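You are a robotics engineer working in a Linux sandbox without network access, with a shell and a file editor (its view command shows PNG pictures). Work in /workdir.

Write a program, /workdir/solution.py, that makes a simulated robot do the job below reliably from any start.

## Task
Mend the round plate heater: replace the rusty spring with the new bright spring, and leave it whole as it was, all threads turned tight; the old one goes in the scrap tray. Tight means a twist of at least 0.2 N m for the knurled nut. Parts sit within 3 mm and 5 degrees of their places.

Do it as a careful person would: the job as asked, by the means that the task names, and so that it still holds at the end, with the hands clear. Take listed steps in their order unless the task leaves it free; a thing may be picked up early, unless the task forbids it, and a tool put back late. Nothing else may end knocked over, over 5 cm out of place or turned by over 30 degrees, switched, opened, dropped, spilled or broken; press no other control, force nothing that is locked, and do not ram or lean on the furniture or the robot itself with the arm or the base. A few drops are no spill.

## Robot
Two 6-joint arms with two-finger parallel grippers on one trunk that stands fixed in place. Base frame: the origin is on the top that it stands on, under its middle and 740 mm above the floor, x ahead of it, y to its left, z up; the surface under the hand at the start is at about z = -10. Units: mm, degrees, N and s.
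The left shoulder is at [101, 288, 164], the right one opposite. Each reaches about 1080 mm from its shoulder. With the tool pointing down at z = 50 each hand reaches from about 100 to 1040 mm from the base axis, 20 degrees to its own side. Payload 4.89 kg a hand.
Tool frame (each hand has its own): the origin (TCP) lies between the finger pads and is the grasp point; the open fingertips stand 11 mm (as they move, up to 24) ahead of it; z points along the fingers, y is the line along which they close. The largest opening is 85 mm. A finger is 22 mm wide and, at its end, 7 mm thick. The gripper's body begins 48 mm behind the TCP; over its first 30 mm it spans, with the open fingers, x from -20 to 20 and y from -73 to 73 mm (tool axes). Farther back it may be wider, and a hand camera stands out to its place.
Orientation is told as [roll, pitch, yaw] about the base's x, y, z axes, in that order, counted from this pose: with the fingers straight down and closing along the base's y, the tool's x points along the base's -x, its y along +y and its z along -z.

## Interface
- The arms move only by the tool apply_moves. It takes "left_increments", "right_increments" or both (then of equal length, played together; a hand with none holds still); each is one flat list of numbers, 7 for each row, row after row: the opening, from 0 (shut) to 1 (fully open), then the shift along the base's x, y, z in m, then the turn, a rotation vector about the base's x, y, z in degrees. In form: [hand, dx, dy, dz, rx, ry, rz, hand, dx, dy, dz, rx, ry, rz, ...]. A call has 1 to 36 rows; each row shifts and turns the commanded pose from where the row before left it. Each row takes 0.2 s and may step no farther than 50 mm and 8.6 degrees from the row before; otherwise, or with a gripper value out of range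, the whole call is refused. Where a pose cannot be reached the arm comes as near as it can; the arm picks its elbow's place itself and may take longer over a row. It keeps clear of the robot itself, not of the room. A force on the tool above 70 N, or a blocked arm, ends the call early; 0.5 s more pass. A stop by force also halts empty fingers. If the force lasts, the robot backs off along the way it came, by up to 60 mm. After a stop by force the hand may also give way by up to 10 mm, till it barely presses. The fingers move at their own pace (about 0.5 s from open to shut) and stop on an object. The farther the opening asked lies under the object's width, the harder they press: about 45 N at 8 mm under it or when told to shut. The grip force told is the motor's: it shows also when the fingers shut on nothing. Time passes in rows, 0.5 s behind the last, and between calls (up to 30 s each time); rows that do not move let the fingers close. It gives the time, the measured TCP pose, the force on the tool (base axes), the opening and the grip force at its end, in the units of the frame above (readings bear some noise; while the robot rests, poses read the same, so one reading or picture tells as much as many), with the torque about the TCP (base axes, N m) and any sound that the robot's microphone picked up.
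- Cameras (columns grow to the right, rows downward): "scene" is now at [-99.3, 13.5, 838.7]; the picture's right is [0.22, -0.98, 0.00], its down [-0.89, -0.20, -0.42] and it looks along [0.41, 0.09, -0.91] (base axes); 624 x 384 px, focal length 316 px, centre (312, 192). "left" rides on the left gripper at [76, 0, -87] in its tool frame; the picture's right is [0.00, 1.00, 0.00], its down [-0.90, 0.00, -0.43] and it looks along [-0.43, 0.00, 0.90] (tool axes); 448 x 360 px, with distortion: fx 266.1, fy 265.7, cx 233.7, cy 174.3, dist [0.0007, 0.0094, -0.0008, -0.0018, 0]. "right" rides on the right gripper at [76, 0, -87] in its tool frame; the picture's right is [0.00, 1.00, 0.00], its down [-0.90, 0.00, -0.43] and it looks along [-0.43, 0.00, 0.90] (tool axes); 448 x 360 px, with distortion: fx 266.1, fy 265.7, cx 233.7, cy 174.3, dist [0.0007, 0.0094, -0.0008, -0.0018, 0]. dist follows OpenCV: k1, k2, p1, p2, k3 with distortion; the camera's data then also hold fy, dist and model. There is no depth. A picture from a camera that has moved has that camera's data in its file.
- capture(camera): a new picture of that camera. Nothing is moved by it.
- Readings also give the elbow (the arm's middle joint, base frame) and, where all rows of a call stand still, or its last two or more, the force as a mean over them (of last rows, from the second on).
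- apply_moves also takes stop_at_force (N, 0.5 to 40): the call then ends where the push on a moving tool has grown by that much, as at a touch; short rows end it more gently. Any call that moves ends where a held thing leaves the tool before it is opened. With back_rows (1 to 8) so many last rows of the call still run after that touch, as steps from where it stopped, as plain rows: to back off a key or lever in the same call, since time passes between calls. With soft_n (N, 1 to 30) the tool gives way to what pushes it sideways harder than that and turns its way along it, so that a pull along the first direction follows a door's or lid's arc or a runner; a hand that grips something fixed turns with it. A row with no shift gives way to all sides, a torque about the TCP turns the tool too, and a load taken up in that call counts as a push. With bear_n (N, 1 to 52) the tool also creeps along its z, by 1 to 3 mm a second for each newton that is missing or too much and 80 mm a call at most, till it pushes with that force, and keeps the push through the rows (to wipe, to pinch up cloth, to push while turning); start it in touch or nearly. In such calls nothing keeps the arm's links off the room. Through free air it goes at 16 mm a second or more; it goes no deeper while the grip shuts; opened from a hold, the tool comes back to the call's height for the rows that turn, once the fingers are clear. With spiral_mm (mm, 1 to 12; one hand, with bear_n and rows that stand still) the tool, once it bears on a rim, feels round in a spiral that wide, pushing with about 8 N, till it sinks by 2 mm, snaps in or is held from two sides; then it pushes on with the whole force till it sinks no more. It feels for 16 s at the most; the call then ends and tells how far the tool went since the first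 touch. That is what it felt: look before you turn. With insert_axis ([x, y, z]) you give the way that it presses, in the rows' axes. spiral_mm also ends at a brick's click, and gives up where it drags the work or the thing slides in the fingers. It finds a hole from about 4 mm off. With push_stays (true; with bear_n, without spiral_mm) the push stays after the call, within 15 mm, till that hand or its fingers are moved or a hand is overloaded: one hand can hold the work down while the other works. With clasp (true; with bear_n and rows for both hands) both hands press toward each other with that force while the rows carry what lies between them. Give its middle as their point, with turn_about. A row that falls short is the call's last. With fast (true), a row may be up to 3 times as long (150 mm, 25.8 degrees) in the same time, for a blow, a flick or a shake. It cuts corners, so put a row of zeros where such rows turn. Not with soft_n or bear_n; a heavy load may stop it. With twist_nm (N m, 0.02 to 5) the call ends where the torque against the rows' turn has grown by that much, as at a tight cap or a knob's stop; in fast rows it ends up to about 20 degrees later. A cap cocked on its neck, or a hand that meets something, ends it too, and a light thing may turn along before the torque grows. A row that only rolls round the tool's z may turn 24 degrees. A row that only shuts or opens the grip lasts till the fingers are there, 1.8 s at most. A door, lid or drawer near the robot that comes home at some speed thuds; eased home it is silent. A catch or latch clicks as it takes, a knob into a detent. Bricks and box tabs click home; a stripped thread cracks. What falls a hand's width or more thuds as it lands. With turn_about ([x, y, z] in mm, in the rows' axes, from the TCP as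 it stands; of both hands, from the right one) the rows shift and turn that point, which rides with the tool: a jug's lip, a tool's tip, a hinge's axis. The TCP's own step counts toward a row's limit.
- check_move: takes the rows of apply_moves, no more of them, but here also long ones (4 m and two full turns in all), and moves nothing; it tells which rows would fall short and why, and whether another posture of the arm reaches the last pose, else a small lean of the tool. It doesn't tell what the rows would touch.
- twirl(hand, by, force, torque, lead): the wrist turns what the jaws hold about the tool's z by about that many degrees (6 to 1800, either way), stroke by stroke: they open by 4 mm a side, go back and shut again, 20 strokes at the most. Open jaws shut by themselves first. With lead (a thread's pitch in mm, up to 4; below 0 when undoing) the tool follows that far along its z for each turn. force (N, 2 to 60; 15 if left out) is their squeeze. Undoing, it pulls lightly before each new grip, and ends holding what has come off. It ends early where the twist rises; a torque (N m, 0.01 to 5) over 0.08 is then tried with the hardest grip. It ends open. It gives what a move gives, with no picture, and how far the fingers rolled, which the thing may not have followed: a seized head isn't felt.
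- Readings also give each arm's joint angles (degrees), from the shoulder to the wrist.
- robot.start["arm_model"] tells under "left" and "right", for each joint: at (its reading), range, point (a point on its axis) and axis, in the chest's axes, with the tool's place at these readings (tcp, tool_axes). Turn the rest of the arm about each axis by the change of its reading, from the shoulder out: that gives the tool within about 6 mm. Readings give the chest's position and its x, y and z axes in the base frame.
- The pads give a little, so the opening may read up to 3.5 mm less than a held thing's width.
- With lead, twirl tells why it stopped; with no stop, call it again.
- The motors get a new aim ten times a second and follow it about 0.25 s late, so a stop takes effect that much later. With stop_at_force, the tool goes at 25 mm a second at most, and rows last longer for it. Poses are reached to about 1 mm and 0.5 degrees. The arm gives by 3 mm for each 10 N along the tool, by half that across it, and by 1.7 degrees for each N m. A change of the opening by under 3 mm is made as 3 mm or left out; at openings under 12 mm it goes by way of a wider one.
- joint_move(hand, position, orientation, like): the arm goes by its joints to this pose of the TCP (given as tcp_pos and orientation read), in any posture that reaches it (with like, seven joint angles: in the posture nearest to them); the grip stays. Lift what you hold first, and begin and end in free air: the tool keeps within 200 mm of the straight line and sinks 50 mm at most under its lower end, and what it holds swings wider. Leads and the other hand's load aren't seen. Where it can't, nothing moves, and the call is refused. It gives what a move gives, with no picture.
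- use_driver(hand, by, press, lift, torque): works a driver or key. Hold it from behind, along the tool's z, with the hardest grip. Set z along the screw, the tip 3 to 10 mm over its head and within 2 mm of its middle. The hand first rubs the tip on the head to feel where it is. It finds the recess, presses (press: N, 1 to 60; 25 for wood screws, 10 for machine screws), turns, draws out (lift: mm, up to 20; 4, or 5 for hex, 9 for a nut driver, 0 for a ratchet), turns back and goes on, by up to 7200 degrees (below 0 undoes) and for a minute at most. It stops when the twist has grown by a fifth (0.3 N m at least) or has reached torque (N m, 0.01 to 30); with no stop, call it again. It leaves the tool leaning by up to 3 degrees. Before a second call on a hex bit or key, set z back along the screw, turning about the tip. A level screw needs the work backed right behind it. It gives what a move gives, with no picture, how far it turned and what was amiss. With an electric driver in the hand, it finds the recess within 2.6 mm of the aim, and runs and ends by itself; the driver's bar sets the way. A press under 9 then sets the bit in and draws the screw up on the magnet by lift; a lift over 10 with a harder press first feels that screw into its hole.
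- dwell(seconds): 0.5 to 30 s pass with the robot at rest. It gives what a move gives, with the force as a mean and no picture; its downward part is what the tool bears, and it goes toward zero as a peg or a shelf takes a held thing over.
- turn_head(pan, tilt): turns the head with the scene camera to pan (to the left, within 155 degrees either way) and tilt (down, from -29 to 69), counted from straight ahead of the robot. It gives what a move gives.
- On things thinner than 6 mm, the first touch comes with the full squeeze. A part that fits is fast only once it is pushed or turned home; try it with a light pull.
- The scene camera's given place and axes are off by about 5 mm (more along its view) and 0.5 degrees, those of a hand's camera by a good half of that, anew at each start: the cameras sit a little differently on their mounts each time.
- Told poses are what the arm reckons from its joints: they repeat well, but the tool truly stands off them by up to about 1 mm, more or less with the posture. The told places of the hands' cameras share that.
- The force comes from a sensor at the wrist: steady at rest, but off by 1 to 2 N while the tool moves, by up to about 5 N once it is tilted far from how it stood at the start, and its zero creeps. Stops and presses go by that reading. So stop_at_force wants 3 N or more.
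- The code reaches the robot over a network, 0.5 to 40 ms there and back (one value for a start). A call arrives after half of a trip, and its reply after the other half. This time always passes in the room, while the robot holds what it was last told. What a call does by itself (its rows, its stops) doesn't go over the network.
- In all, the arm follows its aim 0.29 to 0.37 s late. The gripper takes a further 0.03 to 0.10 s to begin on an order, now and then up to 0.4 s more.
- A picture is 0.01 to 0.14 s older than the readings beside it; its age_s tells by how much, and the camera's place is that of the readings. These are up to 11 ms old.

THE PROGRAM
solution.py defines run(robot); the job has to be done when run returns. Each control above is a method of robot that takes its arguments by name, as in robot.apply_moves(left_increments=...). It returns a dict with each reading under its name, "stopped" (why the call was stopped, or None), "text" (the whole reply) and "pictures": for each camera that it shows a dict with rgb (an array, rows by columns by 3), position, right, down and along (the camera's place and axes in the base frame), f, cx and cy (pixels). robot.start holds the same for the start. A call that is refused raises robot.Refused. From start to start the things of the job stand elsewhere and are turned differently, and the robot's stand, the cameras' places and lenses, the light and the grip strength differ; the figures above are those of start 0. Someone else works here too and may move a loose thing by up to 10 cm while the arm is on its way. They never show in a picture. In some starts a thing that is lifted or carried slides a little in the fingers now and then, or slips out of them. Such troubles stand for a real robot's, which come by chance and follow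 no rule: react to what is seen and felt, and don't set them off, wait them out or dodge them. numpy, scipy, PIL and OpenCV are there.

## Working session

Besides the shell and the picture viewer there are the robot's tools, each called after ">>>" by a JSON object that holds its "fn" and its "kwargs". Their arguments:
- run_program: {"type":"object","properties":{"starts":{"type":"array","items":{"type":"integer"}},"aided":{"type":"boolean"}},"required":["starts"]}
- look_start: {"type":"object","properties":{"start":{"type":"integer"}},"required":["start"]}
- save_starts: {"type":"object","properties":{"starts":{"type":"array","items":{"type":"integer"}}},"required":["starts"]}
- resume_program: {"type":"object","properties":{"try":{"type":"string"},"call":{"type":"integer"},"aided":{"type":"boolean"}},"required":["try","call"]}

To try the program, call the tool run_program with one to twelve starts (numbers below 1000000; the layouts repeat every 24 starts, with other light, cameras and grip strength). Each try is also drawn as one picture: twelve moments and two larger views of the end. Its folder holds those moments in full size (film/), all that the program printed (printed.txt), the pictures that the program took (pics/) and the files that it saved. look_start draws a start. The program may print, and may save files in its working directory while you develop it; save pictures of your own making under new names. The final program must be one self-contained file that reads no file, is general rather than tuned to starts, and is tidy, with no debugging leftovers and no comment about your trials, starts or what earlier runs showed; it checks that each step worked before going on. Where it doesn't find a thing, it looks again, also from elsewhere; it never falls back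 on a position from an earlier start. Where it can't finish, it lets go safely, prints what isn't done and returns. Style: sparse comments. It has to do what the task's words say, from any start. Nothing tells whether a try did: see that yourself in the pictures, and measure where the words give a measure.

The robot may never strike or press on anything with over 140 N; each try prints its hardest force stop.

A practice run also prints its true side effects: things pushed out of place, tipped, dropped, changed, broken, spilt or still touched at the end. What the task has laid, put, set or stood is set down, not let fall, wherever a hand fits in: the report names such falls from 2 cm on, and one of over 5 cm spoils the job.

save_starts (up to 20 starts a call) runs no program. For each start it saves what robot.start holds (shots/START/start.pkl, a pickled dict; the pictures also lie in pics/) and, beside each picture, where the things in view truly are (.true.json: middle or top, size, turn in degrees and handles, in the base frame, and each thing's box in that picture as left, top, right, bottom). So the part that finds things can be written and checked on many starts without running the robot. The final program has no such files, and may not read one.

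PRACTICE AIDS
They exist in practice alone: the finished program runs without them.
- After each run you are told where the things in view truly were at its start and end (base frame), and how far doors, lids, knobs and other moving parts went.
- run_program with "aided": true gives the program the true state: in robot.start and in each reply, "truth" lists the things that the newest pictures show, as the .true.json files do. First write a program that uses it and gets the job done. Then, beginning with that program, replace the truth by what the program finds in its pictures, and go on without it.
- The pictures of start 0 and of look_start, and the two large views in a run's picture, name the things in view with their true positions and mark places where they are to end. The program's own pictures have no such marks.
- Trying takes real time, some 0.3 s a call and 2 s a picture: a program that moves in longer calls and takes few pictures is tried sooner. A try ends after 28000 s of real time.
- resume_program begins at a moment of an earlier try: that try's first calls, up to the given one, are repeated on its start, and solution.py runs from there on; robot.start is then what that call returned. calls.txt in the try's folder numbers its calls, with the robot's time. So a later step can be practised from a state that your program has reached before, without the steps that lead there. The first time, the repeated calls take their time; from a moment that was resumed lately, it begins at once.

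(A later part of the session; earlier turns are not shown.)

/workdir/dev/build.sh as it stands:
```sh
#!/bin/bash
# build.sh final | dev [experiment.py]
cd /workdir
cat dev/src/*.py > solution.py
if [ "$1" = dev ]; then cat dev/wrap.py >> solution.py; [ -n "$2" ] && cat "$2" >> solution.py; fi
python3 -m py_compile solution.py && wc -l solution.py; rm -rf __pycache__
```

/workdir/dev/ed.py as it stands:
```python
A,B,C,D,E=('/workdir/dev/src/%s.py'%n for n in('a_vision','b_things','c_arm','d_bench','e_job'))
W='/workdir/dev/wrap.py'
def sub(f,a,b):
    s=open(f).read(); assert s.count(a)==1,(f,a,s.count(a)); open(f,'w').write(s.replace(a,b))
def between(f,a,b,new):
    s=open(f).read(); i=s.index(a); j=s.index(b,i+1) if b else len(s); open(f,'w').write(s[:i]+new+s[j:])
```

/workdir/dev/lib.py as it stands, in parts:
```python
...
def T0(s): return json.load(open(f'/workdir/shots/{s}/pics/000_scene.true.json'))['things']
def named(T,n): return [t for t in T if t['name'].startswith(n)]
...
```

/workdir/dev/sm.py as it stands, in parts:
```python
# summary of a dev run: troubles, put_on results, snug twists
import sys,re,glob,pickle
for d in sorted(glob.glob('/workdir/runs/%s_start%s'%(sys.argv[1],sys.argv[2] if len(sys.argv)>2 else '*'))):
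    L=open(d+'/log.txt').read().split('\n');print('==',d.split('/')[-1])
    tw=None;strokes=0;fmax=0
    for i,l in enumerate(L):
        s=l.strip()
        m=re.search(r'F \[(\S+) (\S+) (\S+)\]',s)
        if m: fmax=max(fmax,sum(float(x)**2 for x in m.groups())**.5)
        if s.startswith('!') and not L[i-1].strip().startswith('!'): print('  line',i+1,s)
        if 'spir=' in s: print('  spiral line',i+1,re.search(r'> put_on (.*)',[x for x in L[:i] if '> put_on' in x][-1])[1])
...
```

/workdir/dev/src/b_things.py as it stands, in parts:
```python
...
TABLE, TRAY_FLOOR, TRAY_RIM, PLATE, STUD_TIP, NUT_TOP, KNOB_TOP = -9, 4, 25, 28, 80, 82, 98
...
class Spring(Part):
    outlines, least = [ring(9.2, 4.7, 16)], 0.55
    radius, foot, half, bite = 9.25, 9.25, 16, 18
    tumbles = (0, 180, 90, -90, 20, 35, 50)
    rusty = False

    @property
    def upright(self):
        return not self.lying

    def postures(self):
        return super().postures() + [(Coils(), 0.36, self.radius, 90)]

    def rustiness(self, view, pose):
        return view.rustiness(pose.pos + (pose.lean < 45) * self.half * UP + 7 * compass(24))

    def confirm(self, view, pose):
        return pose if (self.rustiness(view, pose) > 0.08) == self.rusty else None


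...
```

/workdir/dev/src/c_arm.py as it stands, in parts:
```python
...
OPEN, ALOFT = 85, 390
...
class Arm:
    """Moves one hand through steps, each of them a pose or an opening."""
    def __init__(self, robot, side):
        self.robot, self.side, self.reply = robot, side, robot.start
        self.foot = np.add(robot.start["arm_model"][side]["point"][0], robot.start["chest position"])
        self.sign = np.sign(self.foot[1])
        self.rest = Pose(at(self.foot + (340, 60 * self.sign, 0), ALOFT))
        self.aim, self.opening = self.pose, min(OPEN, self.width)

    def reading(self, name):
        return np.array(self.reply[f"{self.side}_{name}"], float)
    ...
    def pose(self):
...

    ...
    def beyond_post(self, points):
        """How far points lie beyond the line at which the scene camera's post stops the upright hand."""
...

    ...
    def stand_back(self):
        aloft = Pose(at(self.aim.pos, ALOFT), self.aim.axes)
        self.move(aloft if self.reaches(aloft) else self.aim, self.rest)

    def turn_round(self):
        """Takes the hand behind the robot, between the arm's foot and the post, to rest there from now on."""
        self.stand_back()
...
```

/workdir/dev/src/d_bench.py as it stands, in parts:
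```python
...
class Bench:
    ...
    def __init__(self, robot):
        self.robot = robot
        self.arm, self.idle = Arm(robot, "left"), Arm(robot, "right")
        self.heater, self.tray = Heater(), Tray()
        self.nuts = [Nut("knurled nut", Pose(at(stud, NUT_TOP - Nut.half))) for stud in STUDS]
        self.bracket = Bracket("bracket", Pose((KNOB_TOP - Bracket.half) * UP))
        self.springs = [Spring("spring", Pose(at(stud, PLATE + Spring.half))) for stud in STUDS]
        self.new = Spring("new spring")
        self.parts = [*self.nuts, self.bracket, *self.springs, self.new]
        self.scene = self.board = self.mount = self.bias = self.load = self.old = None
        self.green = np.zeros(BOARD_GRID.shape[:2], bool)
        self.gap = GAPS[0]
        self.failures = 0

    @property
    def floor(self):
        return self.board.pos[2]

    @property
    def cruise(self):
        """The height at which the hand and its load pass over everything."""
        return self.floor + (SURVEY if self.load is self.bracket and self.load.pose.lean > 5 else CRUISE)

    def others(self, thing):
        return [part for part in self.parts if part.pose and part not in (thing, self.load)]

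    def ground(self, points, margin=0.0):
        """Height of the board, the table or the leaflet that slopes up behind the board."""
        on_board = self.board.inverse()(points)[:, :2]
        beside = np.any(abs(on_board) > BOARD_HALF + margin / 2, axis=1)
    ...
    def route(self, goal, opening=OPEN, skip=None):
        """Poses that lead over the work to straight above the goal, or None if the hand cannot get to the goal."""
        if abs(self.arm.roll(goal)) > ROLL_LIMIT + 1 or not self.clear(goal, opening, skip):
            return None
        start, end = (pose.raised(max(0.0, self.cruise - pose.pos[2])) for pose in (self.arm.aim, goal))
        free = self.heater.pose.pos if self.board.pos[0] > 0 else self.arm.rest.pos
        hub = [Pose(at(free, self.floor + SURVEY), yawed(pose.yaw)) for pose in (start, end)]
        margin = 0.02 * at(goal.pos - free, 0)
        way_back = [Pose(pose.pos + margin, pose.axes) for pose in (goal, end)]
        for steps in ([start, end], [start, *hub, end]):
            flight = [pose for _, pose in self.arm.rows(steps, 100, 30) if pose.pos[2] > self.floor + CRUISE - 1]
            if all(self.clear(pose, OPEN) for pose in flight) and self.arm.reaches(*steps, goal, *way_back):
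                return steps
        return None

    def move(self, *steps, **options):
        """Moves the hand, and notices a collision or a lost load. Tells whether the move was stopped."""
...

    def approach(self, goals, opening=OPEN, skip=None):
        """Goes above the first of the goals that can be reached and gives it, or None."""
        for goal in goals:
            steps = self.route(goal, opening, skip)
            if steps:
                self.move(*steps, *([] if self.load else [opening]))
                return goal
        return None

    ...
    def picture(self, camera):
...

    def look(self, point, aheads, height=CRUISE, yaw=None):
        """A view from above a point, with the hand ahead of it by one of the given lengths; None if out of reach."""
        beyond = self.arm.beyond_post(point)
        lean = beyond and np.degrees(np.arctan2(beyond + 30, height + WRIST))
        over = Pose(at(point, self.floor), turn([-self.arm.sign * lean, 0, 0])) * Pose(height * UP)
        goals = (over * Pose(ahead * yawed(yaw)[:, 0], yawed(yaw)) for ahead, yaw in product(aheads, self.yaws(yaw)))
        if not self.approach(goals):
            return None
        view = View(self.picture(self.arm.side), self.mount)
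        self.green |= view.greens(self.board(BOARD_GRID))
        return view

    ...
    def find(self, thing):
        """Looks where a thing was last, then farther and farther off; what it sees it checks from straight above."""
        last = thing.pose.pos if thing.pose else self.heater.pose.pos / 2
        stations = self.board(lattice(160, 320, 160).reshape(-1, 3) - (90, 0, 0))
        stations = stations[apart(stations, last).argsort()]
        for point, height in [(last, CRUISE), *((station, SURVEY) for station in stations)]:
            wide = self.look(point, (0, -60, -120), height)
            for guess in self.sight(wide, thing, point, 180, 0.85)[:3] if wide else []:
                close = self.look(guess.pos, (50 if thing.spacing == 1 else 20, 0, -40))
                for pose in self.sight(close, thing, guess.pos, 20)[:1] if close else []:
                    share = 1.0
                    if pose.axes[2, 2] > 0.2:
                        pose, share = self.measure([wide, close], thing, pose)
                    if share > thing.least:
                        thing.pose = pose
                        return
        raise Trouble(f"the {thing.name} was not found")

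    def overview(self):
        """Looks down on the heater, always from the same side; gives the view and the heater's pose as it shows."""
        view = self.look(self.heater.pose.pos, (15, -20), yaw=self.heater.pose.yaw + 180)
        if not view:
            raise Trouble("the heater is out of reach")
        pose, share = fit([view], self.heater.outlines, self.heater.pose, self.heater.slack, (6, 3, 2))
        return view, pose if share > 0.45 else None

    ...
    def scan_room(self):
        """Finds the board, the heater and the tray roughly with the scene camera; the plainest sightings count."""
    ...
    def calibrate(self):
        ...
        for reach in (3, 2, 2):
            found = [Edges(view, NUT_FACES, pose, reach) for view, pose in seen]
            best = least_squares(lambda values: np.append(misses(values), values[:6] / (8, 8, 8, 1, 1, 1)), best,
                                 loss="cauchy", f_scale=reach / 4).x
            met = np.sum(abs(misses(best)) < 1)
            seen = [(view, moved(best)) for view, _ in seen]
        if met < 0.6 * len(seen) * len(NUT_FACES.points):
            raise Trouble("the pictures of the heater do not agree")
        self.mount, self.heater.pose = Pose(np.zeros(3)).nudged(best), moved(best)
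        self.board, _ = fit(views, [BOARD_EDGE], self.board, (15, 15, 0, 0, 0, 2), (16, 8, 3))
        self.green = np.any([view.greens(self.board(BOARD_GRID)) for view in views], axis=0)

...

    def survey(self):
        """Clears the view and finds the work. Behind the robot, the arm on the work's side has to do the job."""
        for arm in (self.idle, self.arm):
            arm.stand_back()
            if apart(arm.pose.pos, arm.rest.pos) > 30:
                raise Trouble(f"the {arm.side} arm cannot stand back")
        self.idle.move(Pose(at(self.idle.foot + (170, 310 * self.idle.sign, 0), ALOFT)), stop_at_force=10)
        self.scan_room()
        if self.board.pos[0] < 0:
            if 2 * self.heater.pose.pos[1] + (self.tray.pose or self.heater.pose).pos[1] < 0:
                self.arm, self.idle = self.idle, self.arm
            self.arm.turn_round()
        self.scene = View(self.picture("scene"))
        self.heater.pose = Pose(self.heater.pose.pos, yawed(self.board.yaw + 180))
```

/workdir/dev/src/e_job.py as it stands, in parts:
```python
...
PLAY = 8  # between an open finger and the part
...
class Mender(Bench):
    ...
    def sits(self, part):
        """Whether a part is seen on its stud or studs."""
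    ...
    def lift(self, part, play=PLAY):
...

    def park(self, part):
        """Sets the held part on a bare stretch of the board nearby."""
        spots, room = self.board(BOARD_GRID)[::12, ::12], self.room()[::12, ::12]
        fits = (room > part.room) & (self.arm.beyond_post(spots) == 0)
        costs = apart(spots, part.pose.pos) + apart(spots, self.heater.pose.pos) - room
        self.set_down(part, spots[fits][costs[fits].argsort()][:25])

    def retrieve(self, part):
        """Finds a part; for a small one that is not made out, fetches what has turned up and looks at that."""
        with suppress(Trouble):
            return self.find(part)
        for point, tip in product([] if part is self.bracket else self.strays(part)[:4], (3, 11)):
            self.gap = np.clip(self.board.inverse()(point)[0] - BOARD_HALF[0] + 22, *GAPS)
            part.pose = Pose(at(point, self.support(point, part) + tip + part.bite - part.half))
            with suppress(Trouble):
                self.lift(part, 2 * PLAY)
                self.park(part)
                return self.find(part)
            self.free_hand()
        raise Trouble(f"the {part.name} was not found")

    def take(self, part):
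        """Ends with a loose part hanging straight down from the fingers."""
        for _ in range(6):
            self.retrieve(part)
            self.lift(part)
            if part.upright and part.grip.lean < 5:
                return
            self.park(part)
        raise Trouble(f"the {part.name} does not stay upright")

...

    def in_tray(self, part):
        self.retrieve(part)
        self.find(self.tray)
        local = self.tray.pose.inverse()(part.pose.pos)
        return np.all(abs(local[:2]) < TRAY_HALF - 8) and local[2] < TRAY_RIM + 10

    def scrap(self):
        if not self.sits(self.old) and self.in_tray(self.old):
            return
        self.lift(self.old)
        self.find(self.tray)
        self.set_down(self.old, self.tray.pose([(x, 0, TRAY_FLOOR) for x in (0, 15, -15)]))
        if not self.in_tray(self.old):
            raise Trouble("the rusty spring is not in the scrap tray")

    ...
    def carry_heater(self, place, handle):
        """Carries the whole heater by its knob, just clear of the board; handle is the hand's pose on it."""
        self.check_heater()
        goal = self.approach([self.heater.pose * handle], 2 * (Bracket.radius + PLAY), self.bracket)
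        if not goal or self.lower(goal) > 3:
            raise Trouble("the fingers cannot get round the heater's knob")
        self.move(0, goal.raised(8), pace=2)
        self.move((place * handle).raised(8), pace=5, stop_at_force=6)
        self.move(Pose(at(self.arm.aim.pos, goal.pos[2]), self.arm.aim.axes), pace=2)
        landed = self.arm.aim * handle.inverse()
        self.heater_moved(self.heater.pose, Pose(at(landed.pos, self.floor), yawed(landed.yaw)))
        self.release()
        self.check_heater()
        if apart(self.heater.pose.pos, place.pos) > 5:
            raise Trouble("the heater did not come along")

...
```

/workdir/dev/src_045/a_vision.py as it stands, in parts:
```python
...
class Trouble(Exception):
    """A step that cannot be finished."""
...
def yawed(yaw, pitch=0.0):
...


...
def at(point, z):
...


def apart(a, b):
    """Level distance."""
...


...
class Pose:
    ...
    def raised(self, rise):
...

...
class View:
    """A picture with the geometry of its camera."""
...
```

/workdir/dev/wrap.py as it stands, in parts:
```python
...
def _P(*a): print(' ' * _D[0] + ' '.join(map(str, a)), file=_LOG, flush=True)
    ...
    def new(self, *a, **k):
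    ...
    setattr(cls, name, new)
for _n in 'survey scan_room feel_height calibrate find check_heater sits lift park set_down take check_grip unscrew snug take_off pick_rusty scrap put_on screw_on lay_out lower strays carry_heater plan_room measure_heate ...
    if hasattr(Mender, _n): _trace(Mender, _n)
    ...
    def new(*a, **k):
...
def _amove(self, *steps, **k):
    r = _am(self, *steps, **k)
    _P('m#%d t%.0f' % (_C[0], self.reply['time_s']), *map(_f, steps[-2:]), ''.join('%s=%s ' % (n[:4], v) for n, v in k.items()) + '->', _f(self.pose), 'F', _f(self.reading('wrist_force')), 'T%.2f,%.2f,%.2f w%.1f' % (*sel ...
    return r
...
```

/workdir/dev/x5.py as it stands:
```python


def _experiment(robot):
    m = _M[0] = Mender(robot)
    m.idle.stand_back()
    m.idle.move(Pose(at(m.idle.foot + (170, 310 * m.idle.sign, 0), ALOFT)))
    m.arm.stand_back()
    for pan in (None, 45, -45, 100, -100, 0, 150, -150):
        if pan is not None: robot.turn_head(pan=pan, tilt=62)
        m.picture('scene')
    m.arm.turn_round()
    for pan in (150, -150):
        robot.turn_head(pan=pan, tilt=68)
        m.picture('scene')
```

```bash
cd /workdir && for r in 054_start8064 054_start8091 056_start8059 056_start19; do echo == $r; grep -n '^!' runs/$r/log.txt | cut -c1-200; done; sed -n '/^> scrap/,/^< scrap/p' runs/056_start8059/log.txt | cut -c1-190 | tail -32; sed -n '/^> plan_room/,/^> measure_heater/p' runs/054_start8091/log.txt | cut -c1-190; python3 dev/sm.py 054; python3 dev/sm.py 056
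```

```text
== 054_start8064
293:! take_off Trouble('the bracket is not in the fingers')
== 054_start8091
== 056_start8059
416:! screw_on Trouble('the knurled nut is not in the fingers')
== 056_start19
  < lower 0.70 
  m#182 t374 0 -> (-140.8 -111.9 74.6|168.4) F [-0.5 -0.4 0.9] T0.02,-0.07,0.01 w18.9 
  m#183 t376 (-140.8 -112.2 110.8|168.3) pace=5 stop=10 -> (-140.8 -112.6 111.2|168.4) F [0.3 -0.6 0.3] T0.09,0.06,0.01 w18.9 
  m#184 t377 (-140.8 -112.2 157.8|168.3) pace=25 -> (-140.8 -112.4 158.2|168.4) F [0.2 -0.1 0.3] T0.02,0.04,0.00 w18.9 
 < lift  (-140.7 -112.4 135.5|-11.7) grip (-0.1 0.0 -22.7|179.9)
 > find scrap tray
  m#186 t379 (-140.8 -112.2 157.8|168.3) (-144.5 20.6 157.8|166.4 L30.7) -> (-144.3 20.0 158.7|166.4 L30.5) F [-0.5 -1.2 -0.9] T0.20,-0.03,-0.08 w18.9 
  m#189 t380 (-144.5 20.6 157.8|166.4 L30.7) (-164.9 27.3 157.8|166.4 L31.0) -> (-165.2 27.0 158.6|166.5 L31.0) F [0.4 -0.9 -1.9] T0.22,0.10,-0.01 w18.9 
  . sightings v26  [[0.90,(-147.3 103.1 4.8|93.0)]]
  . fit [v25,v26]  [(-145.0 97.8 11.3|90.2 L4.7),0.75]
 < find  (-145.0 97.8 11.3|90.2 L4.7) true [-148.0, 104.0, 12.0] 92.0/None
 > set_down rusty spring [-145.1 97.5 15.3]
  m#410 t393 (-164.9 27.3 157.8|166.4 L31.0) (-145.9 84.5 157.8|-93.6 L34.9) -> (-146.0 84.1 158.8|-93.5 L34.8) F [0.6 -1.4 -1.5] T0.26,0.11,0.02 w18.9 
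  > lower (-145.9 84.5 52.2|-93.6 L34.9)
   m#411 t398 (-145.9 84.5 60.2|-93.6 L34.9) pace=5 stop=4 -> (-146.1 84.6 59.9|-93.6 L34.8) F [0.3 -1.3 -1.2] T0.22,0.07,-0.01 w18.9 
   m#412 t400 (-145.9 84.5 40.2|-93.6 L34.9) pace=2 stop=4 -> (-146.2 84.8 48.8|-93.6 L34.8) F [0.2 -0.2 0.7] T0.10,0.07,-0.02 w18.9 row 8 (right hand): TOUCH
  < lower -3.42 
  m#413 t401 30.90 -> (-146.1 84.8 48.7|-93.6 L34.8) F [0.0 -0.6 -0.4] T0.10,0.03,-0.04 w30.8 
  m#414 t403 (-145.9 84.5 157.8|-93.6 L34.9) pace=25 -> (-146.0 84.5 157.6|-93.6 L34.8) F [1.1 -0.7 -1.5] T0.21,0.17,0.06 w30.8 
 < set_down  (-145.3 97.8 30.2|86.2 L34.9)
 > find rusty spring
  m#417 t410 (-145.3 21.3 157.8|166.4 L30.7) 85 -> (-145.6 21.1 157.1|166.5 L30.5) F [0.2 -0.7 -0.1] T0.10,0.05,-0.01 w84.9 
  m#420 t412 (-190.5 14.2 157.8|166.7 L28.9) 85 -> (-190.7 14.1 157.5|166.7 L29.0) F [0.3 -0.4 -0.2] T0.07,0.07,-0.01 w84.9 
  . sightings v28 coils [[0.41,(-145.5 86.7 14.1|78.0)]]
 < find  (-144.0 80.3 24.5|78.0 L90.0) true [-146.0, 85.0, 21.0] 176.0/90
 > find scrap tray
  m#423 t414 (-145.0 21.2 157.8|166.4 L30.7) 85 -> (-144.4 20.9 157.4|166.5 L30.6) F [0.5 -0.6 -0.8] T0.12,0.10,0.00 w84.9 
  m#426 t416 (-165.4 27.8 157.8|166.4 L31.0) 85 -> (-166.1 27.8 157.8|166.6 L31.1) F [-0.1 -0.3 -0.5] T0.09,0.01,-0.05 w84.9 
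  . sightings v30  [[0.86,(-147.8 103.7 4.8|93.0)]]
  . fit [v29,v30]  [(-145.2 97.9 11.3|90.2 L4.7),0.74]
 < find  (-145.2 97.9 11.3|90.2 L4.7) true [-148.0, 104.0, 12.0] 92.0/None
< scrap  
> plan_room
 m#147 t80 (-264.4 11.8 155.3|-153.0 L15.0) 40 -> (-264.9 11.7 155.4|-152.9 L15.0) F [-0.1 0.0 0.2] T0.00,-0.02,0.00 w40.4 
< plan_room  
> carry_heater (-300.8 72.8 5.3|-13.0) (2.6 2.2 104.0|-140.0 L15.0)
 > check_heater
  m#149 t83 (-282.0 43.5 155.3|166.7 L11.5) 85 -> (-281.9 43.9 155.1|166.8 L11.5) F [0.8 0.3 -0.1] T-0.05,0.11,-0.03 w85.2 
  . fit [v21]  [(-267.5 10.4 5.3|-12.6),0.86]
 < check_heater v21 
 m#152 t86 (-264.2 11.9 155.3|-153.1 L15.0) 40 -> (-264.4 11.9 155.1|-153.0 L15.2) F [-0.1 0.1 0.7] T-0.01,-0.04,0.02 w39.6 
 > lower (-264.2 11.9 109.3|-153.1 L15.0)
  m#153 t88 (-264.2 11.9 117.3|-153.1 L15.0) pace=5 stop=4 -> (-264.5 12.1 117.1|-153.0 L15.2) F [0.2 -0.1 -0.1] T0.02,0.03,0.01 w39.6 
  m#154 t90 (-264.2 11.9 109.3|-153.1 L15.0) pace=2 stop=4 -> (-264.3 12.1 109.5|-153.0 L15.2) F [0.1 0.1 0.4] T-0.02,-0.02,0.02 w39.6 
 < lower 0.19 
 m#155 t92 0 (-264.2 11.9 117.3|-153.1 L15.0) pace=2 -> (-264.9 12.7 112.4|-153.0 L15.0) F [-0.6 0.4 -15.2] T-0.02,-0.15,0.03 w24.8 
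 m#156 t95 (-297.8 74.3 117.3|-153.0 L15.0) pace=5 stop=6 -> (-298.2 74.8 117.1|-153.1 L15.1) F [0.0 -0.3 -15.5] T0.06,-0.09,0.01 w24.8 
 m#157 t97 (-297.8 74.3 109.3|-153.0 L15.0) pace=2 -> (-297.8 74.8 109.9|-152.9 L15.1) F [0.2 0.5 -13.8] T-0.01,-0.12,0.03 w24.8 
 m#158 t98 36.80 -> (-298.2 74.7 109.7|-153.0 L15.1) F [-0.2 -0.1 0.4] T0.02,-0.03,0.02 w36.8 
 m#159 t99 (-297.8 74.3 155.3|-153.0 L15.0) pace=25 -> (-298.1 75.6 155.7|-152.9 L15.1) F [-0.2 0.3 0.5] T-0.06,-0.02,0.02 w36.8 
 > check_heater
  m#161 t102 (-315.4 76.1 155.3|167.0) 85 -> (-315.1 75.0 155.4|166.9) F [0.1 0.2 0.1] T-0.02,0.02,0.01 w84.8 
  . fit [v22]  [(-301.0 73.4 5.3|-12.5),0.75]
 < check_heater v22 
< carry_heater  
> measure_heater
== 054_start8059
  line 23 ! feel_height Trouble("the bracket's knob was not felt where it was seen")
  line 42 ! find Trouble('the arm was stopped in row 18 (left hand): the force on the tool passed its limit at 92 N (the readings are from after the stop) (hand on the other arm); the commanded pose is now the measured one')
  line 67 ! feel_height Trouble("the bracket's knob was not felt where it was seen")
  line 92 ! feel_height Trouble("the bracket's knob was not felt where it was seen")
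  line 117 ! feel_height Trouble("the bracket's knob was not felt where it was seen")
  Fmax 27
== 054_start8064
  line 292 ! lift Trouble('the bracket is not in the fingers')
  spiral line 473 bracket
  snug True after 7 -.05 .20 .15 .05 .02 -.02 -.07 -.16 .05 .24 .38 .41
  snug True after 7 -.05 .45 .50
  spiral line 687 knurled nut
  snug True after 7 .00 .12 .08 .03 -.02 -.07 -.16 -.05 .18 .37 .43
  Fmax 17
== 054_start8091
  spiral line 407 new spring
  snug True after 7 .04 .12 .09 .07 .02 -.07 -.05 .17 .28 .29 .37 .38 .41
  snug True after 7 .05 .15 .08 .04 -.02 -.02 -.12 .09 .28 .36 .43
  snug True after 7 .12 .34 .38 .42
  Fmax 16
== 056_start19
  snug True after 7 .09 .09 .06 .04 .11 .17 .20 .23 .26 .29 .33 .36 .37 .42
  snug True after 7 .03 .11 .10 .07 .02 -.04 .08 .26 .32 .36 .36 .46
  snug True after 7 -.02 -.06 .05 .26 .47 .49
  Fmax 4
== 056_start8059
  line 413 ! lift Trouble('the knurled nut is not in the fingers')
  snug True after 7 .02 .02 -.06 .14 .35 .50
  snug True after 7 .03 .15 .09 .04 -.06 .06 .25 .38 .41
  snug True after 7 -.01 .29 .46 .56
  Fmax 3
```

View /workdir/runs/056_start8059/film.png

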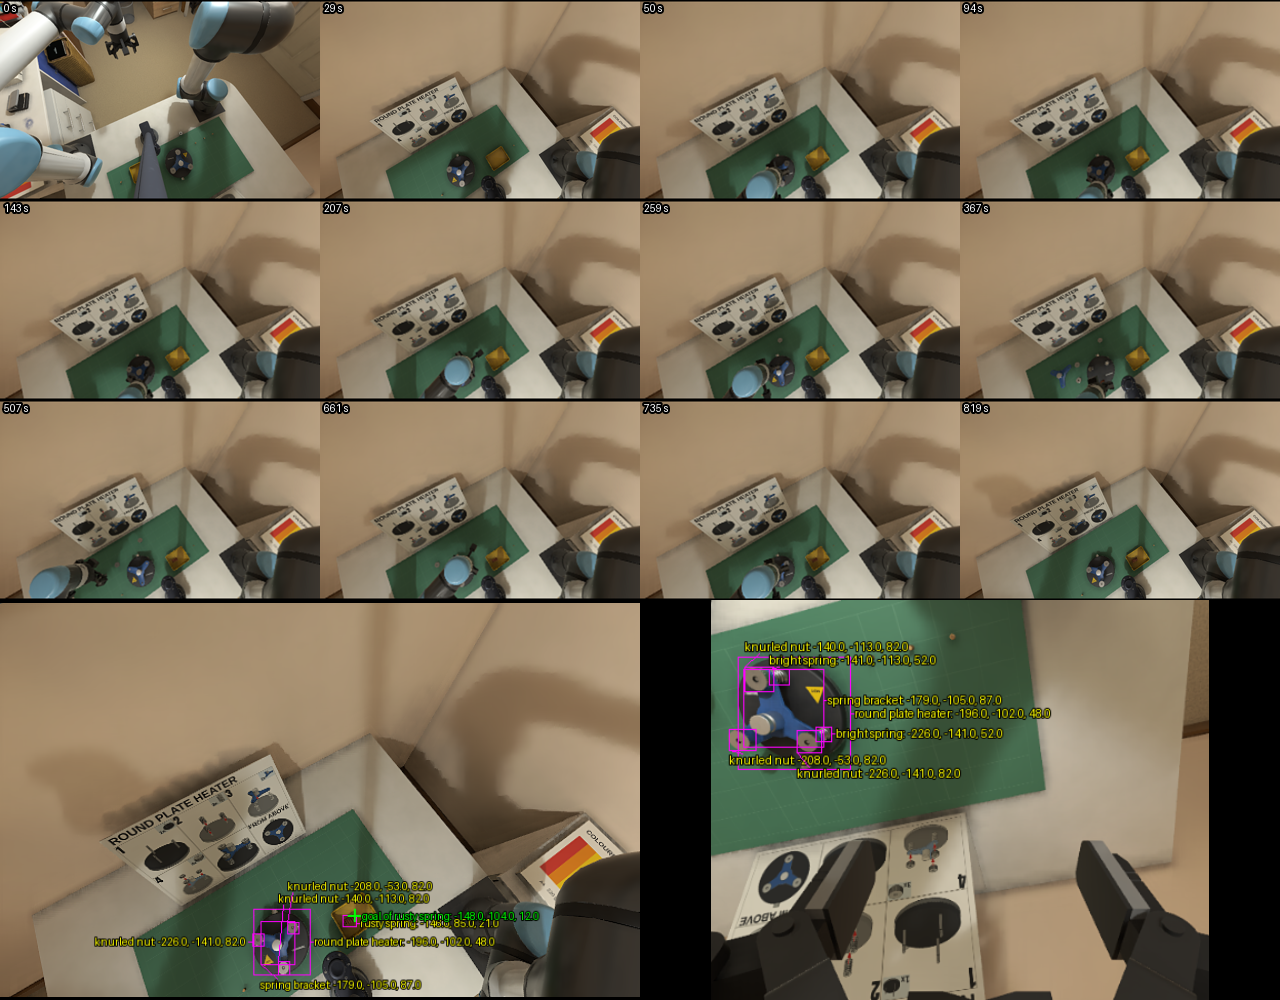

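```bash
cd /workdir/dev && python3 - <<'EOF'
from ed import *
sub(E, """        self.move(Pose(at(self.arm.aim.pos, goal.pos[2]), self.arm.aim.axes), pace=2)
""", """        self.move(self.arm.aim.raised(goal.pos[2] - 4 - self.arm.aim.pos[2]), pace=1, stop_at_force=10)
""")
sub(E, """    def in_tray(self, part):
        self.retrieve(part)
""", """    def in_tray(self, part):
""")
sub(E, """        if not self.sits(self.old) and self.in_tray(self.old):
            return
""", """        if not self.sits(self.old):
            self.retrieve(self.old)
            if self.in_tray(self.old):
                return
""")
sub(E, """        if not self.in_tray(self.old):
            raise""", """        with suppress(Trouble):  # if it shows nowhere, the tray's wall hides it
            self.find(self.old)
        if not self.in_tray(self.old):
            raise""")
EOF
cd /workdir; cat > dev/t56.py <<'EOF'
from lib import *
L={}
for s in sorted(map(int,os.listdir('shots'))):
    try: T=T0(s)
    except Exception as e: continue
    P=lambda t:t.get('centre',t.get('top'))
    h=named(T,'spring br');t=named(T,'scrap');b=[x for x in named(T,'bright') if P(x)[2]<35];g=named(T,'green')
    if h and t and b and P(h[0])[0]>0:
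        m=lambda x:(120-int(P(x)[0]),-int(P(x)[1]))
        L[m(h[0])]=(m(h[0]),int(h[0]['yaw'])+90,m(t[0]),int(t[0]['yaw']),m(b[0]))
open('dev/x5.py','w').write('''

_L = %r
class _Seen(Exception): pass
def _experiment(robot):
    m = _M[0] = Mender(robot)
    m.survey()
    left, right = sorted((m.arm, m.idle), key=lambda a: a.side)
    def pic(self, c): raise _Seen
    Mender.picture = pic; Mender.move = lambda *a, **k: False; Mender.lower = lambda *a, **k: 0; Mender.release = lambda *a: 0
    last = [None]; ap = Mender.approach
    def approach(self, *a):
        last[0] = ap(self, *a); return last[0]
    Mender.approach = approach
    def ok(f, *a):
        last[0] = None
        with suppress(Trouble, _Seen): f(*a)
        return '%%d' %% round(last[0].lean) if last[0] else 'NO'
    for h, hy, t, ty, s in _L:
        f = 1 if 2 * h[1] + t[1] < 0 else -1
        P = lambda p, yaw=0, z=5: Pose((p[0], f * p[1], z), yawed(f * yaw))
        m.board = Pose((h[0] - 20, f * h[1], 5), yawed(180))
        m.heater.pose, m.tray.pose, m.new.pose, m.load = P(h, hy), P(t, ty), P(s, 0, 21), None
        for p in m.parts[:-1]: p.pose = m.heater.pose * p.seat
        out = ['look', ok(m.look, m.heater.pose.pos, (20, 0, -40)), ok(m.look, m.tray.pose.pos, (20, 0, -40)), ok(m.look, m.new.pose.pos, (50, 0, -40)),
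               'grip', ok(m.reach_round, m.bracket), ok(m.reach_round, m.new)]
        for p in m.parts[:4]: p.pose = None
        m.old = m.load = m.springs[0]; m.old.grip = Pose((0, 0, -22.7))
        out += ['tray', ok(m.set_down, m.old, m.tray.pose([(x, 0, TRAY_FLOOR) for x in (0, 15, -15)]))]
        print(*[(p[0], f * p[1]) for p in (h, t, s)], *out, file=open('cover.txt', 'a'))
''' % list(L.values()))
print(len(L))
EOF
python3 dev/t56.py; dev/build.sh dev dev/x5.py
```

```text
34
1326 solution.py
```

>>> {"fn": "run_program", "kwargs": {"starts": [8083], "aided": true}}

```text
start 8083: the program ran to its end; ended at 510 s after 17725 calls; force stops 0; side effects: none; picture: runs/057_start8083/film.png
truly, at the start (base frame, mm): round plate heater middle [-197.0, -99.0, 47.0], turned 78.0 degrees; bright spring middle [-56.0, -179.0, 15.0], turned 27.0 degrees; spring bracket middle [-179.0, -103.0, 87.0], turned 78.0 degrees; knurled nut middle [-141.0, -111.0, 82.0], turned 78.0 degrees; knurled nut middle [-208.0, -51.0, 82.0], turned 78.0 degrees; knurled nut middle [-226.0, -139.0, 82.0], turned 78.0 degrees; scrap tray top [-148.0, 104.0, 12.0], turned 92.0 degrees
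truly, at the end (base frame, mm): round plate heater middle [-197.0, -99.0, 47.0], turned 78.0 degrees; bright spring middle [-56.0, -179.0, 15.0], turned 27.0 degrees; bright spring middle [-226.0, -139.0, 52.0], turned 78.0 degrees; spring bracket middle [-179.0, -103.0, 87.0], turned 78.0 degrees; knurled nut middle [-141.0, -111.0, 82.0], turned 78.0 degrees; knurled nut middle [-208.0, -51.0, 82.0], turned 78.0 degrees; knurled nut middle [-226.0, -139.0, 82.0], turned 78.0 degrees; rusty spring middle [-141.0, -111.0, 52.0], turned 78.0 degrees; scrap tray top [-148.0, 104.0, 12.0], turned 92.0 degrees
truly, parts that move: hole punch lever turns from 0 (shut) to 16 (open) degrees: -0 at the start, -0 to -0 on the way, -0 at the end; stapler arm turns from 0 (shut) to 9 (open) degrees: -0 at the start, -0 to -0 on the way, -0 at the end
real 4241 s, 17725 calls, 5 pictures, 17534 refusals
```

```bash
cd /workdir && cat runs/057_start8083/cover.txt
```

```text
(-219, -127) (-51, 29) (-75, -55) look 0 25 14 grip 0 15 tray NO
(-196, -80) (-150, 117) (3, -67) look 0 32 0 grip 0 15 tray 50
(-255, 41) (-128, -149) (-46, 36) look 18 0 25 grip 25 NO tray 0
(-243, -83) (-159, 65) (-139, -85) look 0 25 8 grip 0 0 tray 35
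(-184, -45) (-2, -108) (-29, 49) look 7 6 27 grip 0 NO tray 0
(-128, 17) (-70, -153) (-56, 168) look 23 0 NO grip 15 NO tray 0
(-120, 53) (-18, -157) (22, -14) look 27 0 0 grip 15 NO tray 0
(-240, -74) (-131, 128) (-138, -128) look 0 35 0 grip 0 0 tray 50
(-155, -87) (-59, 131) (-124, 13) look 6 NO 23 grip 0 15 tray NO
(-187, -72) (-69, 107) (39, -222) look 0 33 0 grip 0 15 tray 50
(-152, 36) (-42, -122) (-50, 154) look 23 0 NO grip 15 NO tray 0
(-213, -99) (9, -95) (-23, -177) look 0 0 0 grip 0 0 tray 0
(-262, -8) (-100, -186) (-32, -22) look 12 0 18 grip 15 NO tray 0
(-164, -46) (-12, 59) (3, -87) look 10 28 0 grip 0 0 tray NO
(-226, -83) (-70, 118) (-8, -133) look 0 34 0 grip 0 0 tray 50
(-188, -83) (-44, 46) (-60, -109) look 0 27 6 grip 0 0 tray NO
(-156, 31) (-10, -178) (-12, -21) look 22 0 18 grip 15 NO tray 0
(-214, -2) (8, -25) (-114, 56) look 13 0 28 grip 15 15 tray NO
(-244, -84) (-136, 117) (-61, -27) look 0 34 17 grip 0 25 tray 50
(-283, -128) (-61, -61) (-138, -193) look 0 13 0 grip 0 0 tray 0
(-207, -56) (-24, -157) (-3, 15) look 5 0 23 grip 0 NO tray 0
(-226, -46) (-45, 85) (-82, -67) look 6 NO 12 grip 0 0 tray NO
(-217, 42) (-148, -135) (-80, 191) look 19 0 41 grip 25 NO tray 0
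(-159, -107) (-127, 100) (-36, -183) look 0 33 0 grip 0 0 tray 35
(-195, -90) (-49, 120) (-52, -38) look 0 NO 16 grip 0 45 tray NO
(-267, -89) (-140, 101) (-58, -84) look 0 32 10 grip 0 0 tray 35
(-242, -85) (-60, -148) (-87, 9) look 0 0 22 grip 0 25 tray 0
(-190, -77) (-81, 126) (-88, -130) look 0 35 0 grip 0 0 tray NO
(-144, -96) (-37, 105) (39, -38) look 6 NO 0 grip 0 15 tray NO
(-156, 32) (-10, -178) (-12, -21) look 22 0 18 grip 15 NO tray 0
(-241, -185) (-19, -117) (-96, -250) look 0 5 0 grip 0 15 tray 0
(-169, 41) (-13, -160) (49, 91) look 21 0 NO grip 15 NO tray 0
(-217, 43) (-148, -135) (-80, 191) look 19 0 41 grip 25 NO tray 0
(-268, -29) (-46, 38) (-123, -94) look 9 26 8 grip 15 0 tray NO
```

```bash
cd /workdir && cp -r dev/src dev/src_057 && cd dev && python3 - <<'EOF'
from ed import *
sub(B, "(0, 180, 90, -90, 20, 35, 50)", "(0, 180, 90, -90, 20, 35)")
sub(C, """        self.aim, self.opening = self.pose, min(OPEN, self.width)
""", """        self.aim, self.opening = self.pose, min(OPEN, self.width)
        self.mount = None  # how the camera stands off its told pose
""")
sub(D, """        self.arm, self.idle = Arm(robot, "left"), Arm(robot, "right")
""", """        self.main, self.spare = Arm(robot, "left"), Arm(robot, "right")
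        self.arm = self.main
""")
sub(D, "self.scene = self.board = self.mount = self.bias", "self.scene = self.board = self.bias")
sub(D, "self.picture(self.arm.side), self.mount)", "self.picture(self.arm.side), self.arm.mount)")
sub(D, "        self.mount, self.heater.pose =", "        self.arm.mount, self.heater.pose =")
sub(D, """    @property
    def cruise(self):
""", """    @property
    def behind(self):
        \"\"\"Whether the work stands behind the robot, where the scene camera's post parts the arms.\"\"\"
        return self.board.pos[0] < 0

    @property
    def cruise(self):
""")
sub(D, "free = self.heater.pose.pos if self.board.pos[0] > 0 else self.arm.rest.pos", "free = self.arm.rest.pos if self.behind else self.heater.pose.pos")
sub(D, """    def approach(self, goals""", """    def arm_for(self, point):
        barred = self.behind and self.main.beyond_post(point) > self.spare.beyond_post(point) + 40
        return self.spare if barred else self.main

    def use(self, arm):
        \"\"\"Goes on with the given arm if the hand is empty; only one arm at a time is over the work.\"\"\"
        if arm is not self.arm and not self.load:
            self.arm.stand_back()
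            self.arm = arm

    def approach(self, goals""")
sub(D, """        last = thing.pose.pos if thing.pose else self.heater.pose.pos / 2
""", """        def look(point, *how):
            self.use(self.main if thing is self.heater else self.arm_for(point))
            return self.look(point, *how)

        last = thing.pose.pos if thing.pose else self.heater.pose.pos / 2
""")
sub(D, "wide = self.look(point", "wide = look(point")
sub(D, "close = self.look(guess", "close = look(guess")
sub(D, """        view = self.look(self.heater.pose.pos, (15, -20)""", """        self.use(self.main)
        view = self.look(self.heater.pose.pos, (15, -20)""")
s=open(D).read()
i=s.index("    def survey(self):")
s=s[:i]+'''    def survey(self):
        """Clears the view and finds the work. Behind the robot, the arm on the heater's side becomes the main one."""
        self.spare.stand_back()
        self.spare.move(Pose(at(self.spare.foot + (170, 310 * self.spare.sign, 0), ALOFT)), stop_at_force=10)
        self.main.stand_back()
        self.scan_room()
        if self.behind:
            self.main.turn_round()
            self.spare.turn_round()
            if self.heater.pose.pos[1] < 0:
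                self.arm, self.main, self.spare = self.spare, self.spare, self.main
        self.scene = View(self.picture("scene"))
        self.heater.pose = Pose(self.heater.pose.pos, yawed(self.board.yaw + 180))
'''+s[len(s.rstrip('\n'))+1:]
open(D,'w').write(s)
sub(C, """else self.aim, self.rest)
""", """else self.aim, self.rest)
        if apart(self.pose.pos, self.rest.pos) > 50:
            raise Trouble(f"the {self.side} arm cannot stand back")
""")
sub(E, """    def park(self, part):
        \"\"\"Sets the held part on a bare stretch of the board nearby.\"\"\"
""", """    def park(self, part, taker=None):
        \"\"\"Sets the held part on a bare stretch of the board nearby, where the taker's hand gets at it best.\"\"\"
""")
sub(E, """self.heater.pose.pos) - room
""", """self.heater.pose.pos) - room
        costs += 10 * (taker or self.main).beyond_post(spots)
""")
sub(E, """    def retrieve(self, part):
""", """    def pass_to(self, taker, part):
        if taker is not self.arm:
            self.park(part, taker)
            self.use(taker)
            self.lift(part)

    def retrieve(self, part):
""")
sub(E, """            self.lift(part)
            if part.upright and""", """            self.lift(part)
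            self.pass_to(self.main, part)
            if part.upright and""")
sub(E, """        self.lift(self.old)
""", """        self.lift(self.old)
        self.pass_to(self.arm_for(self.tray.pose.pos), self.old)
""")
sub(E, """            with suppress(Trouble):
                self.lift(part, 2 * PLAY)
""", """            with suppress(Trouble):
                self.use(self.arm_for(point))
                self.lift(part, 2 * PLAY)
""")
sub(E, """        self.find(self.tray)
        local = self.tray""", """        local = self.tray""")
sub(E, """            self.retrieve(self.old)
""", """            self.find(self.tray)
            self.retrieve(self.old)
""")
sub(E, """        with suppress(Trouble):  # if it shows""", """        self.find(self.tray)
        with suppress(Trouble):  # if it shows""")
s=open(W).read()
s=s.replace("self.mount","self.arm.mount").replace("m.mount","m.arm.mount").replace("plan_room measure_heater'","plan_room measure_heater pass_to'").replace("_P('m#%d t%.0f' % (_C[0],","_P('m#%d%s t%.0f' % (_C[0], 'R' * (self.side == 'right'),")
open(W,'w').write(s)
EOF
cd /workdir && grep -n "idle" dev/src/*.py; sed -n '/def in_tray/,/def put_on/p' dev/src/e_job.py; cat > dev/x6.py <<'EOF'


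_sv = Mender.survey
def _survey(self):
    _sv(self)
    if self.behind and self.heater.pose.pos[1] > 0:
        self.arm, self.main, self.spare = self.spare, self.spare, self.main
Mender.survey = _survey
EOF
dev/build.sh dev dev/x6.py
```

```text
    def in_tray(self, part):
        local = self.tray.pose.inverse()(part.pose.pos)
        return np.all(abs(local[:2]) < TRAY_HALF - 8) and local[2] < TRAY_RIM + 10

    def scrap(self):
        if not self.sits(self.old):
            self.find(self.tray)
            self.retrieve(self.old)
            if self.in_tray(self.old):
                return
        self.lift(self.old)
        self.pass_to(self.arm_for(self.tray.pose.pos), self.old)
        self.find(self.tray)
        self.set_down(self.old, self.tray.pose([(x, 0, TRAY_FLOOR) for x in (0, 15, -15)]))
        self.find(self.tray)
        with suppress(Trouble):  # if it shows nowhere, the tray's wall hides it
            self.find(self.old)
        if not self.in_tray(self.old):
            raise Trouble("the rusty spring is not in the scrap tray")

    def put_on(self, part):
1338 solution.py
```

>>> {"fn": "run_program", "kwargs": {"starts": [8064,8091,8083], "aided": true}}

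```text
start 8064: the program ran to its end; ended at 85 s after 88 calls; force stops 0; side effects: none; picture: runs/058_start8064/film.png
truly, at the start (base frame, mm): round plate heater middle [-297.0, 20.0, 47.0], turned 87.0 degrees; spring bracket middle [-279.0, 19.0, 87.0], turned 87.0 degrees; knurled nut middle [-240.0, 17.0, 82.0], turned 87.0 degrees; knurled nut middle [-316.0, 66.0, 82.0], turned 87.0 degrees; knurled nut middle [-321.0, -24.0, 82.0], turned 87.0 degrees; scrap tray top [-111.0, 175.0, 12.0], turned 4.0 degrees; hole punch lever middle [561.0, 789.0, 84.0], turned to -0.0 degrees (shut 0.0, open 16.0); hole punch middle [563.0, 799.0, 45.0], turned -14.0 degrees; stapler arm middle [381.0, 891.0, 67.0], turned to -0.0 degrees (shut 0.0, open 9.0); stapler middle [379.0, 891.0, 42.0], turned 4.0 degrees; printer power key middle [748.0, 791.0, 86.0], slid to -0.0 (shut 0.0, open 2.0); printer print key middle [751.0, 831.0, 100.0], slid to -0.0 (shut 0.0, open 2.0)
truly, at the end (base frame, mm): round plate heater middle [-297.0, 20.0, 47.0], turned 87.0 degrees; bright spring middle [-135.0, 91.0, 24.0], turned 150.0 degrees; bright spring middle [-321.0, -24.0, 52.0], turned 87.0 degrees; spring bracket middle [-279.0, 19.0, 87.0], turned 87.0 degrees; knurled nut middle [-240.0, 17.0, 82.0], turned 87.0 degrees; knurled nut middle [-316.0, 66.0, 82.0], turned 87.0 degrees; knurled nut middle [-321.0, -24.0, 82.0], turned 87.0 degrees; rusty spring middle [-240.0, 17.0, 52.0], turned 87.0 degrees; scrap tray top [-111.0, 175.0, 12.0], turned 4.0 degrees; scrap tray middle [-111.0, 175.0, 20.0], turned 4.0 degrees
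truly, parts that move: hole punch lever turns from 0 (shut) to 16 (open) degrees: -0 at the start, -0 to -0 on the way, -0 at the end; stapler arm turns from 0 (shut) to 9 (open) degrees: -0 at the start, -0 to -0 on the way, -0 at the end; printer power key slides from 0 (shut) to 2 (open) mm: -0 at the start, -0 to -0 on the way, -0 at the end; printer print key slides from 0 (shut) to 2 (open) mm: -0 at the start, -0 to -0 on the way, -0 at the end
Stopped because 'Arm' object has no attribute 'arm'. Not done: measure it; find the scrap tray and the new spring; make sure of room to work; take off nut 1; take off nut 2; take off nut 3; take off the bracket; pick out the rusty spring; put the rusty spring in the scrap tray; put on the new spring; put back the bracket; screw nut 1 tight; screw nut 2 tight; screw nut 3 tight.
real 78 s, 88 calls, 14 pictures, 35 refusals

start 8091: the program ran to its end; ended at 87 s after 93 calls; force stops 0; side effects: none; picture: runs/058_start8091/film.png
truly, at the start (base frame, mm): round plate heater middle [-272.0, 12.0, 45.0], turned 77.0 degrees; spring bracket middle [-255.0, 8.0, 85.0], turned 77.0 degrees; knurled nut middle [-303.0, -27.0, 80.0], turned 77.0 degrees; scrap tray top [-171.0, 156.0, 10.0], turned -169.0 degrees; hole punch lever middle [591.0, 734.0, 82.0], turned to -0.0 degrees (shut 0.0, open 16.0); stapler arm middle [412.0, 840.0, 65.0], turned to -0.0 degrees (shut 0.0, open 9.0); hole punch middle [593.0, 744.0, 43.0], turned -15.0 degrees; stapler middle [411.0, 840.0, 40.0], turned 3.0 degrees
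truly, at the end (base frame, mm): round plate heater middle [-272.0, 12.0, 45.0], turned 77.0 degrees; bright spring middle [-151.0, 6.0, 22.0], turned -29.0 degrees; bright spring middle [-303.0, -27.0, 50.0], turned 77.0 degrees; spring bracket middle [-255.0, 8.0, 85.0], turned 77.0 degrees; knurled nut middle [-217.0, -1.0, 80.0], turned 77.0 degrees; knurled nut middle [-283.0, 61.0, 80.0], turned 77.0 degrees; knurled nut middle [-303.0, -27.0, 80.0], turned 77.0 degrees; rusty spring middle [-217.0, -1.0, 50.0], turned 77.0 degrees; scrap tray top [-171.0, 156.0, 10.0], turned -169.0 degrees; scrap tray middle [-171.0, 156.0, 18.0], turned -169.0 degrees
truly, parts that move: hole punch lever turns from 0 (shut) to 16 (open) degrees: -0 at the start, -0 to -0 on the way, -0 at the end; stapler arm turns from 0 (shut) to 9 (open) degrees: -0 at the start, -0 to -0 on the way, -0 at the end
Stopped because 'Arm' object has no attribute 'arm'. Not done: measure it; find the scrap tray and the new spring; make sure of room to work; take off nut 1; take off nut 2; take off nut 3; take off the bracket; pick out the rusty spring; put the rusty spring in the scrap tray; put on the new spring; put back the bracket; screw nut 1 tight; screw nut 2 tight; screw nut 3 tight.
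real 80 s, 93 calls, 14 pictures, 40 refusals

start 8083: the program ran to its end; ended at 85 s after 53 calls; force stops 0; side effects: none; picture: runs/058_start8083/film.png
truly, at the start (base frame, mm): round plate heater middle [-197.0, -99.0, 47.0], turned 78.0 degrees; bright spring middle [-56.0, -179.0, 15.0], turned 27.0 degrees; spring bracket middle [-179.0, -103.0, 87.0], turned 78.0 degrees; knurled nut middle [-141.0, -111.0, 82.0], turned 78.0 degrees; knurled nut middle [-208.0, -51.0, 82.0], turned 78.0 degrees; knurled nut middle [-226.0, -139.0, 82.0], turned 78.0 degrees; scrap tray top [-148.0, 104.0, 12.0], turned 92.0 degrees
truly, at the end (base frame, mm): round plate heater middle [-197.0, -99.0, 47.0], turned 78.0 degrees; bright spring middle [-56.0, -179.0, 15.0], turned 27.0 degrees; bright spring middle [-226.0, -139.0, 52.0], turned 78.0 degrees; spring bracket middle [-179.0, -103.0, 87.0], turned 78.0 degrees; knurled nut middle [-141.0, -111.0, 82.0], turned 78.0 degrees; knurled nut middle [-208.0, -51.0, 82.0], turned 78.0 degrees; knurled nut middle [-226.0, -139.0, 82.0], turned 78.0 degrees; rusty spring middle [-141.0, -111.0, 52.0], turned 78.0 degrees; scrap tray top [-148.0, 104.0, 12.0], turned 92.0 degrees
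truly, parts that move: hole punch lever turns from 0 (shut) to 16 (open) degrees: -0 at the start, -0 to -0 on the way, -0 at the end; stapler arm turns from 0 (shut) to 9 (open) degrees: -0 at the start, -0 to -0 on the way, -0 at the end
Stopped because 'Arm' object has no attribute 'arm'. Not done: measure it; find the scrap tray and the new spring; make sure of room to work; take off nut 1; take off nut 2; take off nut 3; take off the bracket; pick out the rusty spring; put the rusty spring in the scrap tray; put on the new spring; put back the bracket; screw nut 1 tight; screw nut 2 tight; screw nut 3 tight.
real 74 s, 53 calls, 14 pictures, 0 refusals
```

```bash
cd /workdir && grep -c "arm\.arm" dev/wrap.py; sed -i 's/arm\.arm\./arm./g' dev/wrap.py && dev/build.sh dev dev/x6.py
```

```text
1
1338 solution.py
```

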